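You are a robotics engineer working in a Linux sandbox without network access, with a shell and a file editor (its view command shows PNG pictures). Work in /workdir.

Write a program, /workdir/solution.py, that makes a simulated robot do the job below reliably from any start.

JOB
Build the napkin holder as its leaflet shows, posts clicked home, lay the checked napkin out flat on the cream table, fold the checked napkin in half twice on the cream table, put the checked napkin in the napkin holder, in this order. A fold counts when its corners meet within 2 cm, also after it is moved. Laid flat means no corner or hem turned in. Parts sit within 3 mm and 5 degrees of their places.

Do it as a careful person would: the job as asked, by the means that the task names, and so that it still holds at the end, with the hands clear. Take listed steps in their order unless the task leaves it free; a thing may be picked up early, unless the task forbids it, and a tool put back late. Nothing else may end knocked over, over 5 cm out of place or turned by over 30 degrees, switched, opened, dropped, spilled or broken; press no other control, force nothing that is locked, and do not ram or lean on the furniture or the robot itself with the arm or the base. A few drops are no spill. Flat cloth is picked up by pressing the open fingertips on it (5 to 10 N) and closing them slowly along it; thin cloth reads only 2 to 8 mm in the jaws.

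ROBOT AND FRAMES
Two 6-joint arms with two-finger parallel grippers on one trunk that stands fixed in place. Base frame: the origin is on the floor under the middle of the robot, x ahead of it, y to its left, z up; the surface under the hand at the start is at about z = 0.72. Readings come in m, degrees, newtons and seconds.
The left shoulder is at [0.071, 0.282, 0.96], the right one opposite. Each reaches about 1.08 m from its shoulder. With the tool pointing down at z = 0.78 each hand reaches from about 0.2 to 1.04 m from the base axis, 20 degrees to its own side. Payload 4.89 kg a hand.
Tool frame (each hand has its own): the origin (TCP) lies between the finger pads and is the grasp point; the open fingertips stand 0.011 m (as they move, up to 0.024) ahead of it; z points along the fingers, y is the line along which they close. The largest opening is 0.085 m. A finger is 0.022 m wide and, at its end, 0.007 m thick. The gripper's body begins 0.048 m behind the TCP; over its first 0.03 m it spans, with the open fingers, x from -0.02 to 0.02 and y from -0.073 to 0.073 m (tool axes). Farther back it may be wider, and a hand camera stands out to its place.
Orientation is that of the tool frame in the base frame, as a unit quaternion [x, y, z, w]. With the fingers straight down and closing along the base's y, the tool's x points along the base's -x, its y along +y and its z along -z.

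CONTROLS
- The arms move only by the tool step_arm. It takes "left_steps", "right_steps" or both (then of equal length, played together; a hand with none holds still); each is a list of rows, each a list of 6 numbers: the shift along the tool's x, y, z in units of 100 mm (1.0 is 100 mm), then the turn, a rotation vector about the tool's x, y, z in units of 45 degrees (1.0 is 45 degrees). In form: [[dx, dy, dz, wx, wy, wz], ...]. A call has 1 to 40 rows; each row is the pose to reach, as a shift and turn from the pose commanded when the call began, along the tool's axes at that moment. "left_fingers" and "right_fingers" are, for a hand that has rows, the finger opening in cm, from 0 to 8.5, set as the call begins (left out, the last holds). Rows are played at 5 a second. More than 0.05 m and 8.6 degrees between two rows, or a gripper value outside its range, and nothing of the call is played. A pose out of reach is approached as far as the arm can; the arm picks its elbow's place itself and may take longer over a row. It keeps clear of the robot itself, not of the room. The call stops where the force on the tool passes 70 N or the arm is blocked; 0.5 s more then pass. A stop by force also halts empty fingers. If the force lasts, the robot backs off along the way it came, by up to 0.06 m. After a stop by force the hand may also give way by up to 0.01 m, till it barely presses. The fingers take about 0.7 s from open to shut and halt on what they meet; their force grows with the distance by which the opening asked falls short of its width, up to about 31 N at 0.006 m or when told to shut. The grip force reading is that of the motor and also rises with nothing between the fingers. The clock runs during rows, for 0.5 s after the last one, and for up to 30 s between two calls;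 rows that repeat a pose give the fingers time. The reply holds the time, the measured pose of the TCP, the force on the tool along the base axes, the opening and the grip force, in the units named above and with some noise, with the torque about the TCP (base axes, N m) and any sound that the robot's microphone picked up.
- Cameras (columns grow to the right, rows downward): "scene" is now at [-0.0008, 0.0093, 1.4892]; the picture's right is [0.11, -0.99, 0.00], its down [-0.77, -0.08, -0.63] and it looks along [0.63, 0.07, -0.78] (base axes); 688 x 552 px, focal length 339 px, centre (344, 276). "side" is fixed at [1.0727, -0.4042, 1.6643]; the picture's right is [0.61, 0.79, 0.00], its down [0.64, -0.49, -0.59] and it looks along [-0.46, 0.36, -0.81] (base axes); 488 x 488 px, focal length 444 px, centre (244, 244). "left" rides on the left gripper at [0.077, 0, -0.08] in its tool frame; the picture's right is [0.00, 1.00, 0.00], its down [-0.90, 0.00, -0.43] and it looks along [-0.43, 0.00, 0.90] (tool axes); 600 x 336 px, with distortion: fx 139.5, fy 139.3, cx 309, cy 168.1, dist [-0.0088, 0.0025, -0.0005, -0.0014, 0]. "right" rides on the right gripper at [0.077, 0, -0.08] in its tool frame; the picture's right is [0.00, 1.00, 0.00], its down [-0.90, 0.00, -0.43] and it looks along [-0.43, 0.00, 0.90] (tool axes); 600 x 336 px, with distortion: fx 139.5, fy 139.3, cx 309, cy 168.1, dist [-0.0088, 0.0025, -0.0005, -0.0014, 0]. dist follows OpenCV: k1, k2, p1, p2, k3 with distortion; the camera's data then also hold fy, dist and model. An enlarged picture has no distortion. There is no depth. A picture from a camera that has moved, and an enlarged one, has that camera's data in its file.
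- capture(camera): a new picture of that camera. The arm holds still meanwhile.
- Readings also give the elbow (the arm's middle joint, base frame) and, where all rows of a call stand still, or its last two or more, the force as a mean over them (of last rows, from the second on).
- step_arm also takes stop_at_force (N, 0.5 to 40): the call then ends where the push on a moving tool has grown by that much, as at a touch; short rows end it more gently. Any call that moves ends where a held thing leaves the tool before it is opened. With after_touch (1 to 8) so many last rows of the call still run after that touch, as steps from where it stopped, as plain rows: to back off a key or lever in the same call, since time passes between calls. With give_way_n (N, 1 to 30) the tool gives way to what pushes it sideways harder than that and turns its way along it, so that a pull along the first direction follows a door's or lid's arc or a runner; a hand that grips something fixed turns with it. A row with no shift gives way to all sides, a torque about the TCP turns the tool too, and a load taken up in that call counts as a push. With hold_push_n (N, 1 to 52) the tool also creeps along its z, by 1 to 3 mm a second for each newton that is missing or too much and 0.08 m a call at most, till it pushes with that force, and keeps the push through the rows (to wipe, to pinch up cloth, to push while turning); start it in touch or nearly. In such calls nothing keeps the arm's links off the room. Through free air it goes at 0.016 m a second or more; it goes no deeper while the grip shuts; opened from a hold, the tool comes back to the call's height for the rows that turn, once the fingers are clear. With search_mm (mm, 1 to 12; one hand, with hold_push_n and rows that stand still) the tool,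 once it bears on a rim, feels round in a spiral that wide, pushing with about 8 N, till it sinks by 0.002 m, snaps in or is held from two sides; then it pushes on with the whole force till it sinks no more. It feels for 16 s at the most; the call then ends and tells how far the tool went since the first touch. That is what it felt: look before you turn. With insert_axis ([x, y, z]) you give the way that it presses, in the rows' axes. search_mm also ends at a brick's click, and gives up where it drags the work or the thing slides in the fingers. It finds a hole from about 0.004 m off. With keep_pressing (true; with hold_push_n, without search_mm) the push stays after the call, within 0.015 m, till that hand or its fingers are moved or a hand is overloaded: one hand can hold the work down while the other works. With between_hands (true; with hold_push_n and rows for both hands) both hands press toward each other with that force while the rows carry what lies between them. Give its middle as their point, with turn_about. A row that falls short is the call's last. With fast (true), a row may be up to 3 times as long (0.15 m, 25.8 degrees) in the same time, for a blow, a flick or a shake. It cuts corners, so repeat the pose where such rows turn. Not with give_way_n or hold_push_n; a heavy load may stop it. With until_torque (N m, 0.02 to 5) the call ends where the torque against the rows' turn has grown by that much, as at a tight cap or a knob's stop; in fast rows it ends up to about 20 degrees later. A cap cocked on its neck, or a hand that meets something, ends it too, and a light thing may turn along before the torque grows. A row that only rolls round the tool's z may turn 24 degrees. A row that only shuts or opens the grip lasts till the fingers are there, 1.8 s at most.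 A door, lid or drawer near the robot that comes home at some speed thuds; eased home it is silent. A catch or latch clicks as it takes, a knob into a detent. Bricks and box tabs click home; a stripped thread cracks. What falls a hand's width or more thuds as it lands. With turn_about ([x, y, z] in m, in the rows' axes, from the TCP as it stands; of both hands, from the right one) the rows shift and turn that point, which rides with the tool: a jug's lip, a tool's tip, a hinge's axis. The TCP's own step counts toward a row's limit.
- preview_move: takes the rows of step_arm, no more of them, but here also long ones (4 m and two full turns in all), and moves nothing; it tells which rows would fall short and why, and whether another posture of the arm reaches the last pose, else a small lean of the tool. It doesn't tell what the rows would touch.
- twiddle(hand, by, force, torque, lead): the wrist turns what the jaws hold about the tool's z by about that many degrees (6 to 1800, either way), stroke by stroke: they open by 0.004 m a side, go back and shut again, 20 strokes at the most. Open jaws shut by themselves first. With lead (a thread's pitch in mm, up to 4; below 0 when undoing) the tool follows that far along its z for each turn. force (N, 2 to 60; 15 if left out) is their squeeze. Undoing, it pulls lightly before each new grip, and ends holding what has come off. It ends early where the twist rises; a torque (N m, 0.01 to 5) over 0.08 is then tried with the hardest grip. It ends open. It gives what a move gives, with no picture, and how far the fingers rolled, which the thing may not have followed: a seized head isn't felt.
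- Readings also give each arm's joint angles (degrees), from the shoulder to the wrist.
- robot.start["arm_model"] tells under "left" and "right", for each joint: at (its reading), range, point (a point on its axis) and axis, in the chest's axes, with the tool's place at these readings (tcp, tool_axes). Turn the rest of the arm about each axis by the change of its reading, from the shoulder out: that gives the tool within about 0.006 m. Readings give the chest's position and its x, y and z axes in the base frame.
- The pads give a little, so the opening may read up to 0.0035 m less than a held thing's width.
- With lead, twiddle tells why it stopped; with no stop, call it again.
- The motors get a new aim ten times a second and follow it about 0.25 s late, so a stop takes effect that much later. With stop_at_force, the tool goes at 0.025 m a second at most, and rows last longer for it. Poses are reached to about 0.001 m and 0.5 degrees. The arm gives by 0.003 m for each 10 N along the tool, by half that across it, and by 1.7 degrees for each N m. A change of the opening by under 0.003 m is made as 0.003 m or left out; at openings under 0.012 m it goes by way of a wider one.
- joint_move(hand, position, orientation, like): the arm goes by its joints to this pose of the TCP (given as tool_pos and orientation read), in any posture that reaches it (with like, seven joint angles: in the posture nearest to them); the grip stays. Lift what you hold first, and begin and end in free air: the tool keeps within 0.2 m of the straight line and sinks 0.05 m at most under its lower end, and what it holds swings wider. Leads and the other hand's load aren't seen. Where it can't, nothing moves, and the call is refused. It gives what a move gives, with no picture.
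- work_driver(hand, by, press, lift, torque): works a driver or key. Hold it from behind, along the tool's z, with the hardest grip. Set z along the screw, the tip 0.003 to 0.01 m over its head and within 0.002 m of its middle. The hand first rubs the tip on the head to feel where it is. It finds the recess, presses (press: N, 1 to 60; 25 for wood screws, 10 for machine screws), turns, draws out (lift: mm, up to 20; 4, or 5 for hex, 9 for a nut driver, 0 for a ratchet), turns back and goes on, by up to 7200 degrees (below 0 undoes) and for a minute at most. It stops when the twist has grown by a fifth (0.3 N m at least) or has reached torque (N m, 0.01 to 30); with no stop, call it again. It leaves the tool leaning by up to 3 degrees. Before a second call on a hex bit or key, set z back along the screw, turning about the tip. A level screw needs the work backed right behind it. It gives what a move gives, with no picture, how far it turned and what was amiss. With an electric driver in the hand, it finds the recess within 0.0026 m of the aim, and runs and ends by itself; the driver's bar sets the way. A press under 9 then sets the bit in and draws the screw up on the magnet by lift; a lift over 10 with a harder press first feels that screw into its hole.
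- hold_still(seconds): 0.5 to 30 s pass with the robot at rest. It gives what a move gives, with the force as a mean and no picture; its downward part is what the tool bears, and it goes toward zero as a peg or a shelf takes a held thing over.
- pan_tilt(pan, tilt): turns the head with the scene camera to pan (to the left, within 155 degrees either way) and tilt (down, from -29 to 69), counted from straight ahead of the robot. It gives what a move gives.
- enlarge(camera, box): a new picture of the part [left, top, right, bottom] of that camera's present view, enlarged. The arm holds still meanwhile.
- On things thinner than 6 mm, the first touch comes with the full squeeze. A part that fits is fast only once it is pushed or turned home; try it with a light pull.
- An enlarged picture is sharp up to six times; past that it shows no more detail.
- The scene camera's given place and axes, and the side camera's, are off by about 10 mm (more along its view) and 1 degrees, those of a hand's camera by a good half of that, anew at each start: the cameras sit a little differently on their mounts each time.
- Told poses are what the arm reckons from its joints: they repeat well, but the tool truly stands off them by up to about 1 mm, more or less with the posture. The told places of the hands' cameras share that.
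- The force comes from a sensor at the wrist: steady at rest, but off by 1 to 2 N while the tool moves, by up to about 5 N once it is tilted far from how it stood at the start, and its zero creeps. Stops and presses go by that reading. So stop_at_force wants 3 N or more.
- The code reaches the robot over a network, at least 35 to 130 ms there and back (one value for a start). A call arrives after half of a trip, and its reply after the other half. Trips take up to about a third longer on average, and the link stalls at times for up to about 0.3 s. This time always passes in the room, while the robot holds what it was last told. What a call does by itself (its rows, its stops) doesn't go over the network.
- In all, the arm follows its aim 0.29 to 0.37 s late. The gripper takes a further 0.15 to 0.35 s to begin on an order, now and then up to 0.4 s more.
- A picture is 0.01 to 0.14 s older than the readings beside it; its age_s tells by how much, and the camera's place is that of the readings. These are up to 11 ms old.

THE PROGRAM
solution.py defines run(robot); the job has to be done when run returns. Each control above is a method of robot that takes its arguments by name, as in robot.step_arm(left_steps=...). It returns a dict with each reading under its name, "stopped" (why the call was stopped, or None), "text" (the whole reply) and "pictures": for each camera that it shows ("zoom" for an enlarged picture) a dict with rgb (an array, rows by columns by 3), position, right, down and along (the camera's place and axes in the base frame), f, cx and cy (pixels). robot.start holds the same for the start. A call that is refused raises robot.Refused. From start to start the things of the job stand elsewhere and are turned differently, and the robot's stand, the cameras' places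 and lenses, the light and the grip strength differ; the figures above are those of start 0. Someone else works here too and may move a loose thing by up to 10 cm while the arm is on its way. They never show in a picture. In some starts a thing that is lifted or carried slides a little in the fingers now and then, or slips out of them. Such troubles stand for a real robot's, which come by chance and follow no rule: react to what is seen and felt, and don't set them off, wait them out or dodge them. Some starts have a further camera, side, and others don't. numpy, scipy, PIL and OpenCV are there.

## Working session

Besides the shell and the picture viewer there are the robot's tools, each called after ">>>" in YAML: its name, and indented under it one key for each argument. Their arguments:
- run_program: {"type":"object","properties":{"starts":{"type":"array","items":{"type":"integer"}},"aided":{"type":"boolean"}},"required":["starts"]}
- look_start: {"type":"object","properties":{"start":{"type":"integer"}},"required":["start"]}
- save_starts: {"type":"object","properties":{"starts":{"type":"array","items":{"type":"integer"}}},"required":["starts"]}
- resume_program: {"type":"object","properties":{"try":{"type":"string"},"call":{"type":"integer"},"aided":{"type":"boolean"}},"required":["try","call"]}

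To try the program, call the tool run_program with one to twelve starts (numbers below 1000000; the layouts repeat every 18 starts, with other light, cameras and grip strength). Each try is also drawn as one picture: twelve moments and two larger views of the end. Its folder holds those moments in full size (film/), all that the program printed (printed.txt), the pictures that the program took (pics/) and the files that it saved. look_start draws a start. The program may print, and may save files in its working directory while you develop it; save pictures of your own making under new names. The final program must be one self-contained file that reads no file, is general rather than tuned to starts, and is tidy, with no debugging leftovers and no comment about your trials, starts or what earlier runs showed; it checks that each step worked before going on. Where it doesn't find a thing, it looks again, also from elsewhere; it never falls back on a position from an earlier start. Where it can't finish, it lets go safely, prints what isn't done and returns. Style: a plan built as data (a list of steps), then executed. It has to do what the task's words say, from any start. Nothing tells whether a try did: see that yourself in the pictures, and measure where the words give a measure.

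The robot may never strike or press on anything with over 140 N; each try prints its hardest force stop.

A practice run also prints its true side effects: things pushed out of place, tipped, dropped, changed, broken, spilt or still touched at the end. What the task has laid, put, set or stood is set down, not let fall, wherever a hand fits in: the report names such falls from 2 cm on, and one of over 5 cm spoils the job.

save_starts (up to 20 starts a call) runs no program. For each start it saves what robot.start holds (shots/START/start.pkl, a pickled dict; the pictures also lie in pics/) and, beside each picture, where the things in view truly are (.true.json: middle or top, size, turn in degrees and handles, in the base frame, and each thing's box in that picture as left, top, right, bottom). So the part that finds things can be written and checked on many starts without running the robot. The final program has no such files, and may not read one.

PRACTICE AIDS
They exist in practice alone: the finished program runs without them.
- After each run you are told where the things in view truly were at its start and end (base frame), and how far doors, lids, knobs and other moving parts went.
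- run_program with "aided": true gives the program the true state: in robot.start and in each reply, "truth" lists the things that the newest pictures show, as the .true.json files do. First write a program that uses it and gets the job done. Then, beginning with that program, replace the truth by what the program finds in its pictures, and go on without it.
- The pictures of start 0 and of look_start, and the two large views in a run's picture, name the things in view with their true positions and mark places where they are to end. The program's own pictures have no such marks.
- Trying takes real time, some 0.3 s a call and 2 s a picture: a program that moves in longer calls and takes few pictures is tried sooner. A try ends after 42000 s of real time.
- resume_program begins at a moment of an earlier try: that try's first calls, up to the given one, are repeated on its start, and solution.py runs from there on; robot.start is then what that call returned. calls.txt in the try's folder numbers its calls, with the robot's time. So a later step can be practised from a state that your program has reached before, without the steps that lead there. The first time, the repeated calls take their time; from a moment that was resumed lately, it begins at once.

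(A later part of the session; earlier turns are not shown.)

```bash
cd /workdir; ls; wc -l src/*.py; cat mkdev.sh; cat mk.py
```

```text
cl.py
ds.py
edit.py
last.sh
lg.py
lib.py
mk.py
mkdev.sh
mock.py
mont.py
pics
rs.py
runs
shots
show.sh
solution.py
src
st.py
start0
t1.py
t2.py
t3.py
t4.py
t5.py
t6.py
t7.py
t8.py
t9.py
tmp
   291 src/bench.py
   513 src/build.py
    74 src/cl0.py
    52 src/cl1.py
   542 src/cloth.py
   244 src/core.py
    50 src/d1.py
   150 src/dev.py
    82 src/dev0.py
    21 src/e1.py
    24 src/e10.py
    18 src/e11.py
    19 src/e12.py
    40 src/e13.py
    37 src/e14.py
    27 src/e15.py
    42 src/e16.py
    38 src/e17.py
    42 src/e18.py
    31 src/e19.py
    16 src/e2.py
    48 src/e20.py
    16 src/e21.py
    79 src/e22.py
     5 src/e23.py
    59 src/e24.py
    98 src/e25.py
   102 src/e26.py
    12 src/e27.py
    80 src/e28.py
     8 src/e29.py
    26 src/e3.py
    17 src/e4.py
    19 src/e5.py
    14 src/e6.py
    36 src/e7.py
    35 src/e8.py
    17 src/e9.py
    72 src/eye.py
    92 src/face.py
   158 src/find.py
   156 src/fit.py
   381 src/flat.py
   405 src/fold.py
   345 src/hands.py
    14 src/m1.py
    14 src/m2.py
    68 src/main.py
   154 src/outline.py
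    75 src/page.py
    86 src/room.py
    47 src/rs.py
    20 src/x1.py
    11 src/x2.py
    65 src/x3.py
    12 src/x4.py
  5199 total
./mk.py core eye fit find outline bench build hands room flat fold dev main
#!/usr/bin/env python3
import sys
open('/workdir/solution.py','w').write('\n'.join(open('/workdir/src/'+n+'.py').read() for n in sys.argv[1:]))
compile(open('/workdir/solution.py').read(),'solution.py','exec')
```

```bash
cd /workdir; cat src/fold.py
```

```text
# ---------------------------------------------------------------- folding the napkin

HALF, STRIPE, HEM = 0.156, 0.0064, 0.005
# Stops as (way from the middle of the folded napkin's place, height, share of the lean).
LANDING = ((-0.17, 0.188, 0), (-0.16, 0.15, 0), (-0.06, 0.109, 0), (0.026, 0.028, 0.57))
Manner = collections.namedtuple("Manner", "width stretch landing leaving")
HALVING = Manner(SIDE, 0.01, LANDING + ((0.057, 0.008, 1),), ((0.09, 0.022, 0.85), (0.082, 0.04, 0.3), (0.07, 0.04, 0)))
QUARTERING = Manner(SIDE / 2, 0.004, LANDING + ((0.057, 0.004, 1), (0.054, 0.008, 1)), ((0.045, 0.06, 0),))
Fold = collections.namedtuple("Fold", "cost holds tools spin way centre lean manner")


def line_pinches(bench, ends, acrosses, gaps=(0.012,), hem=STILL):
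    """The ways for both hands to raise a small, even pleat at the two ends of a line. Where two hems lie on each other at its
    first end, facing the way `hem`, only the fingertips' corners press on them, which drives the lower one too."""
    return two_handed(bench, [Hold(end, across, STILL, 0.038, lean=lean) for end, across, lean in zip(ends, acrosses, (hem, STILL))], gaps)


def swinging(bench, tools, place, spin, height, spread=0.0):
    """The stops that carry the hanging napkin to that place and turn it on the way."""
    start = held_line(tools)[0]
    for share in np.linspace(0, 1, 2 + int(abs(spin) / 25))[:-1]:
        yield swung(bench, tools, start + share * (at_height(place, TABLE) - start) + UP * height, share * spin, spread=spread)


def fold_course(bench, plan, tools, spread=0.0):
    """The stops that hang the halves up, those that draw them onto the table, the front one underneath, and those
    that take the open fingers off them."""
    def along(path):
        return (swung(bench, tools, plan.centre + plan.way * s + UP * z, plan.spin, plan.way, plan.lean * leaned, spread)
                for s, z, leaned in path)

    lifting = swinging(bench, tools, plan.centre + plan.way * LANDING[0][0], plan.spin, LANDING[0][1], spread)
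    return lifting, along(plan.manner.landing), along(plan.manner.leaving)


def best_fold(bench, starts, manner, sequel):
    """The cheapest fold that the arms can do, or None. `starts` holds (cost, holds, tools, front); `sequel` tells the cost
    of the step that follows a fold."""
    blocks, plans, known, best = bench.blocks(), [], {}, None
    for angle, x, y in itertools.product(range(0, 360, 30), (0, -0.04, -0.08, 0.05), (0, -0.05, 0.06, 0.12)):
        way, centre = direction(angle), bench.spot + vec(x, y, 0)
        foot = rim_of(centre + way * LANDING[0][0], way, 0, manner.width)
        if min(clearance(bench, rim_of(centre, way, HALF + 0.01, manner.width), blocks[1:]), leeway(foot, blocks[1:])) > 0.01:
            for (cost, holds, tools, front), lean in itertools.product(starts, (35, 20)):
                spin = wrap(angle - heading(front))
                if abs(spin) < 115:
                    cost += 2 * norm(centre - bench.spot) + abs(spin) * manner.width / 33 + abs(wrap(angle, 90)) / 200 + (35 - lean) / 20
                    plans.append(Fold(cost, holds, tools, spin, way, centre, lean, manner))
    for plan in sorted(plans, key=lambda plan: plan.cost):
        if best is not None and plan.cost > best.cost - 0.1:
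            break
        key = id(plan.centre)
        if plan.cost + known.get(key, 0) < (best.cost if best else np.inf) and passes(
                bench, plan.tools, itertools.chain(*fold_course(bench, plan, plan.tools)), blocks):
            if key not in known:
                known[key] = sequel(plan)
            if plan.cost + known[key] < (best.cost if best else np.inf):
                best = plan._replace(cost=plan.cost + known[key])
    return best


def first_fold(bench, napkin):
    starts = []
    for k in range(2):
        a, b, c, d = np.roll(napkin.corners, -k, 0)
        ends = np.array([a + b, d + c]) / 2
        inward = unit(ends[1] - ends[0]) * 0.03
        for cost, holds, tools in line_pinches(bench, ends + (inward, -inward), (unit(b - a), unit(c - d)), (0.012, 0.07)):
            starts += [(0.5 * cost, holds, tools, np.cross(UP, inward) * sense) for sense in (1, -1)]

    def sequel(plan):
        pinches = line_pinches(bench, plan.centre + np.outer((1, -1), plan.way) * (HALF / 2 - 0.015), [np.cross(UP, plan.way)] * 2)
        return 2 * max(0.05, min((cost for cost, _, _ in pinches), default=np.inf) - 0.7)

    return best_fold(bench, starts, HALVING, sequel)


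def second_starts(bench, napkin):
    middle, long, short = napkin.box()
    ends = np.array([np.mean([napkin.edge(middle + short * k, long * sense) for k in (-0.3, 0.3)], axis=0) for sense in (1, -1)])
    hem, across = unit(short) * np.sign(short @ bench.hems[0]), unit(ends[0] - ends[1])
    points = [napkin.edge(ends.mean(0), out) - out * inset for out, inset in ((hem, 0), (-hem, 0.012))]
    return [(0.7 * cost, holds, tools, np.cross(UP, hem) * sense)
            for cost, holds, tools in line_pinches(bench, points, (across, across), (0.012, 0.045), hem) for sense in (1, -1)]


def second_fold(bench, napkin):
    """The same grip has to take the napkin on into the holder."""
    def sequel(plan):
        *_, tools = fold_course(bench, plan, plan.tools)[2]
        return 0 if any(stowings(bench, [(0, None, tools, plan.way)])) else np.inf

    starts = [(plan.cost, *start[1:]) for start in second_starts(bench, napkin) for plan in itertools.islice(stowings(bench, [start]), 1)]
    return best_fold(bench, starts, QUARTERING, sequel)


def stripe_offset(view, point, across, along):
    """How far from the point, along `across`, the clearest white stripe lies, or None; it is looked at over the stretch `along`."""
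    offsets = np.arange(-0.024, 0.0245, 0.001)
    places = point + np.outer(offsets, across)[:, None] + np.outer(np.linspace(0, 1, 15), along)
    profile = ndimage.gaussian_filter1d(np.median(view.sample(view.project(places), view.logs[..., 0]), axis=1), 1.5)
    ridge = profile[7:-7] - np.maximum(profile[:-14], profile[14:])
    weights = np.maximum(ridge - ridge.max() / 2, 0)
    return float(offsets[7:-7] @ weights / weights.sum()) if ridge.max() > 0.12 else None


def hem_offset(view, point, out):
    """How far out from the point the cloth ends."""
    offsets = np.arange(-0.015, 0.03, 0.0005)
    places = point + np.outer(offsets, out)[:, None] + np.outer(np.linspace(-0.024, 0.024, 17), np.cross(UP, out))
    red, _, blue = untinted(view)
    profile = np.median(view.sample(view.project(places), blue - red), axis=1)
    bare = profile[-6:].mean()
    end = np.flatnonzero(profile > bare + 0.1).max(initial=0)
    return offsets[np.flatnonzero(profile > (bare + profile[max(0, end - 6)]) / 2).max(initial=0)]


def centred(bench, napkin, hand, tool, hold):
    """The tool pose moved so that the napkin's middle line lies midway between the fingers, and leaning fingers press just
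    inside the hem. That line is the edge of the middle stripe which faces the white hem."""
    view = bench.eyes[hand].look(area(hold.point, 0.06, 0))
    offset = stripe_offset(view, hold.point, hold.across, unit(napkin.middle - hold.point) * 0.025)
    if offset is not None:
        white = np.sign(napkin.paleness(hold.across) - napkin.paleness(-hold.across))
        tool = shifted(tool, hold.across * (offset + white * STRIPE / 2))
    note('centred', hand, offset, round(napkin.paleness(hold.across) - napkin.paleness(-hold.across), 2))
    if hold.lean.any():
        tool = shifted(tool, hold.lean * (np.clip(hem_offset(view, hold.point, hold.lean), -0.008, 0.014) - HEM))
        note('hem', hem_offset(view, hold.point, hold.lean), 'white' * bool(napkin.paleness(hold.lean) > 0.15))
    return tool


def pinch_halves(bench, tools, holds):
    """Pinch both layers of the halved napkin; tells whether the hands hold them. While the lower hem stays flat, the fingers
    smooth the pleat out again and take a wider bite."""
    hand = next(hand for hand, hold in holds.items() if hold.lean.any())
    # Coming down on a slant, the fingertips lay the edge of the first fold over outward.
    press_on(bench, tools, FIRM, -holds[hand].lean * 0.008)
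    for bite in REBITES:
        if bite:
            bench.rig.stay(HANDS, 5, hold_push_n=FIRM)
            bench.rig.stay(HANDS, 6, fingers=bite, hold_push_n=FIRM)
            dbg_hands(bench, 'open', [hand], ZOOM)
        if pinch(bench, holds, FIRM) and bench.rig.opening(hand) > TWO_LAYERS:
            dbg_hands(bench, 'thick', [hand], ZOOM)
            return True
        dbg_hands(bench, 'thin', [hand], ZOOM)
    return False


def take_fold(bench, napkin, plan):
    """Pinch all the napkin's layers as the plan says; tells the ways in which its open sides will face once it is turned."""
    if plan is None:
        raise Spoilt("the napkin does not lie as it should, or not within reach")
    holds, hems = plan.holds, bench.hems
    dbg_plan('fold', plan.tools)
    note('plan', round(plan.cost, 2), 'spin', round(plan.spin), 'way', round(heading(plan.way)), plan.lean)
    hover(bench, plan.tools, holds)
    check_unmoved(bench, "left", napkin)
    tools = {hand: centred(bench, napkin, hand, tool, holds[hand]) for hand, tool in plan.tools.items()}
    if hems:
        caught = pinch_halves(bench, tools, holds)
    else:
        press_on(bench, tools, PUSH)
        caught = pinch(bench, holds, PUSH)
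    dbg_hands(bench, 'shut', HANDS)
    if not caught:
        iron_out(bench, HANDS, napkin.middle)
        raise Trouble("the fingers did not catch the cloth")
    bench.hems = []
    return [turn(UP, plan.spin) @ hem for hem in hems]


def press_flat(bench, way):
    """Press the pleat under the fingertips down, which leans that way."""
    bench.rig.stay(HANDS, 1, fingers=0.004)
    tools = {hand: touching(at_height(apply(tool, UP * TIP), TABLE), tool[:3, :3]) for hand, tool in present(bench, HANDS).items()}
    press_on(bench, tools, PUSH, way * 0.008)
    move_hands(bench, [raised(present(bench, HANDS), 0.06)], 0.12)


def fold(bench, napkin, plan):
    """Pinch up the middle line, so that the halves hang together, draw them onto the table and open the fingers; tells the
    stops that lead on from there."""
    hems, tools = take_fold(bench, napkin, plan), present(bench, HANDS)
    carry(bench, [next(fold_course(bench, plan, tools)[0])], 0.12)
    lifting, landing, leaving = map(list, fold_course(bench, plan, tools, draw_taut(bench, plan.manner.stretch)))
    dbg_hands(bench, 'hang', HANDS[:1 + len(hems)])
    bench.napkin, bench.trail = plan.centre, -plan.way
    carry(bench, lifting[1:] + landing, 0.1)
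    dbg_hands(bench, 'down', HANDS[:1])
    release(bench, 0.022)
    dbg_hands(bench, 'loose', HANDS[:1 + len(hems)])
    bench.hems = hems + [-plan.way]
    return leaving


def halved(bench, napkin):
    return len(bench.hems) == 1 and napkin.measures(SIDE, SIDE / 2)


def see_half(bench):
    napkin = last_seen(bench)
    if not halved(bench, napkin):
        raise Spoilt("the halves do not meet")
    return napkin


def fold_once(bench):
    napkin = last_seen(bench)
    plan = first_fold(bench, napkin) if napkin.flat else None
    move_hands(bench, fold(bench, napkin, plan), 0.1)
    press_flat(bench, plan.way)
    lift_off(bench, HANDS)
    bench.seen = see_half(bench)


def fold_again(bench):
    """The open fingers stay about the fold, ready to take it on to the holder."""
    napkin = see_half(bench)
    bench.onward = fold(bench, napkin, second_fold(bench, napkin))
    bench.rig.stay(HANDS, 10)


# ---------------------------------------------------------------- putting it away

# Stops as (way from the holder's middle, height, lean).
OVER_WALL = ((-0.165, 0.22, 0), (-0.165, 0.175, 0), (-0.1, 0.16, 10), (-0.03, 0.112, 20))
INTO_HOLDER = ((0.022, 0.064, 20), (0.052, 0.036, 12), (0.066, 0.022, 4))
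OUT_OF_HOLDER = ((0.07, 0.034, 2), (0.076, 0.066, 0), (0.076, 0.14, 0))
Stowing = collections.namedtuple("Stowing", "cost tools spin way shift")


def stow_course(bench, plan):
    """The stops that hang the folded napkin up before the holder, those that draw it over its side, which bends its end back,
    those that lay it down, and those that take the open fingers off it."""
    def along(path):
        return (swung(bench, plan.tools, middle + plan.way * s + UP * z, plan.spin, plan.way, lean, slack=30) for s, z, lean in path)

    middle = at_height(bench.holder[:3, 3], TABLE)
    lifting = swinging(bench, plan.tools, middle + plan.way * OVER_WALL[0][0], plan.spin, OVER_WALL[0][1])
    return itertools.chain(lifting, along(OVER_WALL[:1])), along(OVER_WALL[1:]), along(INTO_HOLDER), along(OUT_OF_HOLDER)


def with_holder_slid(bench, shift):
    imagined = copy.copy(bench)
    imagined.holder = shifted(bench.holder, shift)
    return imagined


def stowings(bench, starts, shifts=(STILL,)):
    """The ways, cheapest first, to take the napkin from one of the starts into the holder, slid by one of the shifts."""
    plans = []
    for (cost, _, tools, front), k, shift in itertools.product(starts, range(4), shifts):
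        way = direction(heading(bench.holder[:3, 0]) + 90 * k)
        stretch = max(norm((bench.holder[:3, 3] + shift + way * 0.07 - bench.rig.arms[hand].root)[:2]) for hand in tools)
        # Other things may lie close behind the holder and to its right.
        spin, crowded = wrap(heading(way) - heading(front)), max(0, way[1], -way[0])
        if abs(spin) < 115:
            cost += abs(spin) / 200 + 1.5 * crowded + 0.15 * np.count_nonzero(shift) + norm(shift) + 6 * max(0, stretch - 0.91)
            plans.append(Stowing(cost, tools, spin, way, shift))
    for plan in sorted(plans, key=lambda plan: plan.cost):
        imagined = with_holder_slid(bench, plan.shift)
        if passes(imagined, plan.tools, itertools.chain(*stow_course(imagined, plan)), imagined.blocks()):
            yield plan


def holder_shifts(bench, napkin):
    """The ways to slide the holder toward the robot's middle that keep it on the table and off the napkin."""
    yield STILL
    for x, y in itertools.product((0, -0.04, -0.08, -0.11), (0.06, 0.12, 0.17, 0.22, 0.27)):
        imagined = with_holder_slid(bench, vec(x, y, 0))
        plate = rim_of(imagined.holder[:3, 3], imagined.holder[:3, 0], *SLAB.half[:2] * 2)
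        if min(inside(bench.table, plate).min() + 0.02, leeway(plate, bench.fixtures()[1:])) > 0.003 \
                and not on_holder(imagined, napkin.rim, 0.03).any():
            yield vec(x, y, 0)


def best_shift(bench, napkin):
    """How the holder is to be slid so that the halved napkin can be folded and taken on into it, or None."""
    plans = stowings(bench, second_starts(bench, napkin), list(holder_shifts(bench, napkin)))
    return next((plan.shift for plan in plans if second_fold(with_holder_slid(bench, plan.shift), napkin)), None)


def fetch_holder(bench):
    """Turn the halved napkin lengthwise, so that the hands work side by side, and slide the holder to where both reach it."""
    napkin = see_half(bench)
    askew = wrap(heading(napkin.box()[1]), 180)
    shift = best_shift(bench, napkin) if abs(askew) < 25 else None
    if shift is None:
        turn_napkin(bench, napkin, pivot(bench), -askew)
        napkin = see_half(bench)
        shift = best_shift(bench, napkin)
    note('plan fetch', shift)
    if shift is None:
        raise Spoilt("the hands cannot take the napkin from there to the holder")
    for seat, way in ((NEAR_SLAT, AHEAD), (LEFT_SLAT, LEFT)):
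        if shift @ way:
            pull_holder(bench, seat, shift * way)
    if not shift.any():
        check_holder(bench)
    bench.seen = napkin


def put_away(bench):
    """Shut the fingers on the last fold again and lay the napkin in the holder."""
    rising, hems, bench.onward = bench.onward, bench.hems, None
    plan = rising and next(stowings(bench, [(0, None, rising[-1], -hems[-1])]), None)
    note('plan', plan and (round(plan.cost, 2), round(plan.spin), round(heading(plan.way))))
    if not plan or not shut(bench, HANDS):
        raise Spoilt("the fingers have lost the fold")
    dbg_hands(bench, 'shut', HANDS)
    lifting, crossing, landing, leaving = map(list, stow_course(bench, plan))
    bench.hems = []
    carry(bench, rising + lifting, 0.1)
    dbg_hands(bench, 'hang', HANDS[:1])
    if not any(track_holder(copy.copy(bench), [bench.eyes[hand].look(holder_box(bench))]) for hand in HANDS[::-1]):
        raise Spoilt("the holder is no longer where it was")
    carry(bench, crossing, 0.1)
    bench.napkin = at_height(bench.holder[:3, 3], TABLE)
    carry(bench, landing, 0.025, stop_at_force=15)
    dbg_hands(bench, 'in', HANDS)
    release(bench, 0.022)
    move_hands(bench, leaving, 0.1)
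    bench.hems = [turn(UP, plan.spin) @ hem for hem in hems]
    lift_off(bench, HANDS)


# ---------------------------------------------------------------- checking the corners

def corner_cloth(view, tip):
    """The napkin's points about that tip, as the view shows them against the holder's plate."""
    plan = Plan(tip, 0.06, 0.0005, PLATE_TOP + 0.002)
    red, _, blue = (np.nan_to_num(plan.draw(view, colour)) for colour in untinted(view))
    dyed = ndimage.binary_opening(blue - red > 0.42, iterations=2)
    if not dyed.any():
        raise Trouble("the napkin's corner does not show")
    hems = (blue - red > 0.05) & (blue > np.median(blue[dyed]) - 0.36)
    labels, _ = ndimage.label(ndimage.binary_opening(dyed | hems, iterations=2))
    return plan.places(np.argwhere(labels == np.bincount(labels[dyed]).argmax()))


def stagger(cloth, out):
    """How far apart the layers' corners lie at the tip that points that way."""
    first, second = (cloth[np.argmax(cloth @ direction(heading(out) + angle))] for angle in (30, -30))
    return norm(first - second)


def go_to_first(bench, options, opening, spare):
    """Take a hand to the first of the poses, each (hand, tool), that leaves that much room."""
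    blocks = bench.blocks()
    for hand, tool in options:
        if bench.room(hand, tool, opening, blocks) > spare and bench.rig.arms[hand].margin(tool) > 8:
            return hand, tool
    raise Trouble("no hand gets to the napkin's corner")


def rise(bench, cloth, tip, out):
    """How far a corner stands up at the tip: seen from low over the napkin, it seems to reach out farther than from above."""
    def poses():
        for lean, angle, hand, side in itertools.product((0, 15, 30), (0, 25, -25, 45, -45), HANDS[::-1], (90, -90)):
            axes = leaning(bench.rig.arms[hand].root - tip, lean) @ facing(heading(out) + angle + side)
            yield hand, pose(tip - direction(heading(out) + angle) * 0.21 + UP * 0.17 - axes @ bench.eyes[hand].mount[:3, 3], axes)

    hand, tool = go_to_first(bench, poses(), WIDE, 0.012)
    bench.take_over(hand)
    bench.travel(hand, tool, fingers=WIDE)
    view = bench.eyes[hand].look(area(tip, 0.05))
    dbg_corner(view)
    return ((corner_cloth(view, tip) @ out).max() - (cloth @ out).max()) * (view.place - tip)[2] / ((tip - view.place) @ out)


def press_corner(bench, tip, out):
    """Lay a corner that stands up over outward and press it down."""
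    point = at_height(tip - out * 0.014, PLATE_TOP + 0.005)
    hand, tool = go_to_first(bench, ((hand, touching(point, leaning(-out, lean) @ facing(heading(out) + side)))
                                     for lean, side, hand in itertools.product((0, 15, -15), (0, 180, 90, -90), HANDS[::-1])), 0.004, 0.003)
    bench.take_over(hand)
    bench.travel(hand, shifted(tool, UP * 0.1 - out * 0.03), fingers=0.004)
    press_on(bench, raised({hand: tool}, -0.003), PUSH, out * 0.03)
    bench.rig.stay(hand, 10)
    bench.rig.nudge(hand, UP * 0.1, speed=0.08)


def check_corners(bench):
    """Make sure that the napkin lies in the holder with its four corners together."""
    napkin, out = see_napkin(bench), unit(sum(bench.hems))
    if not napkin.measures(SIDE / 2, SIDE / 2) or not on_holder(bench, napkin.rim, -0.015).all():
        raise Spoilt("the napkin does not lie neatly in the holder")
    tip = napkin.tip(out).place
    for pressed in (False, True):
        view = look_down(bench, tip, 0.3, 0.06)
        dbg_corner(view)
        cloth = corner_cloth(view, tip)
        across = stagger(cloth, out)
        height = rise(bench, cloth, tip, out)
        dbg_result(bench, across, height)
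        if across > 0.017:
            raise Spoilt("the napkin's corners do not meet")
        if pressed or height < 0.006:
            break
        press_corner(bench, tip, out)
    dbg_again()
```

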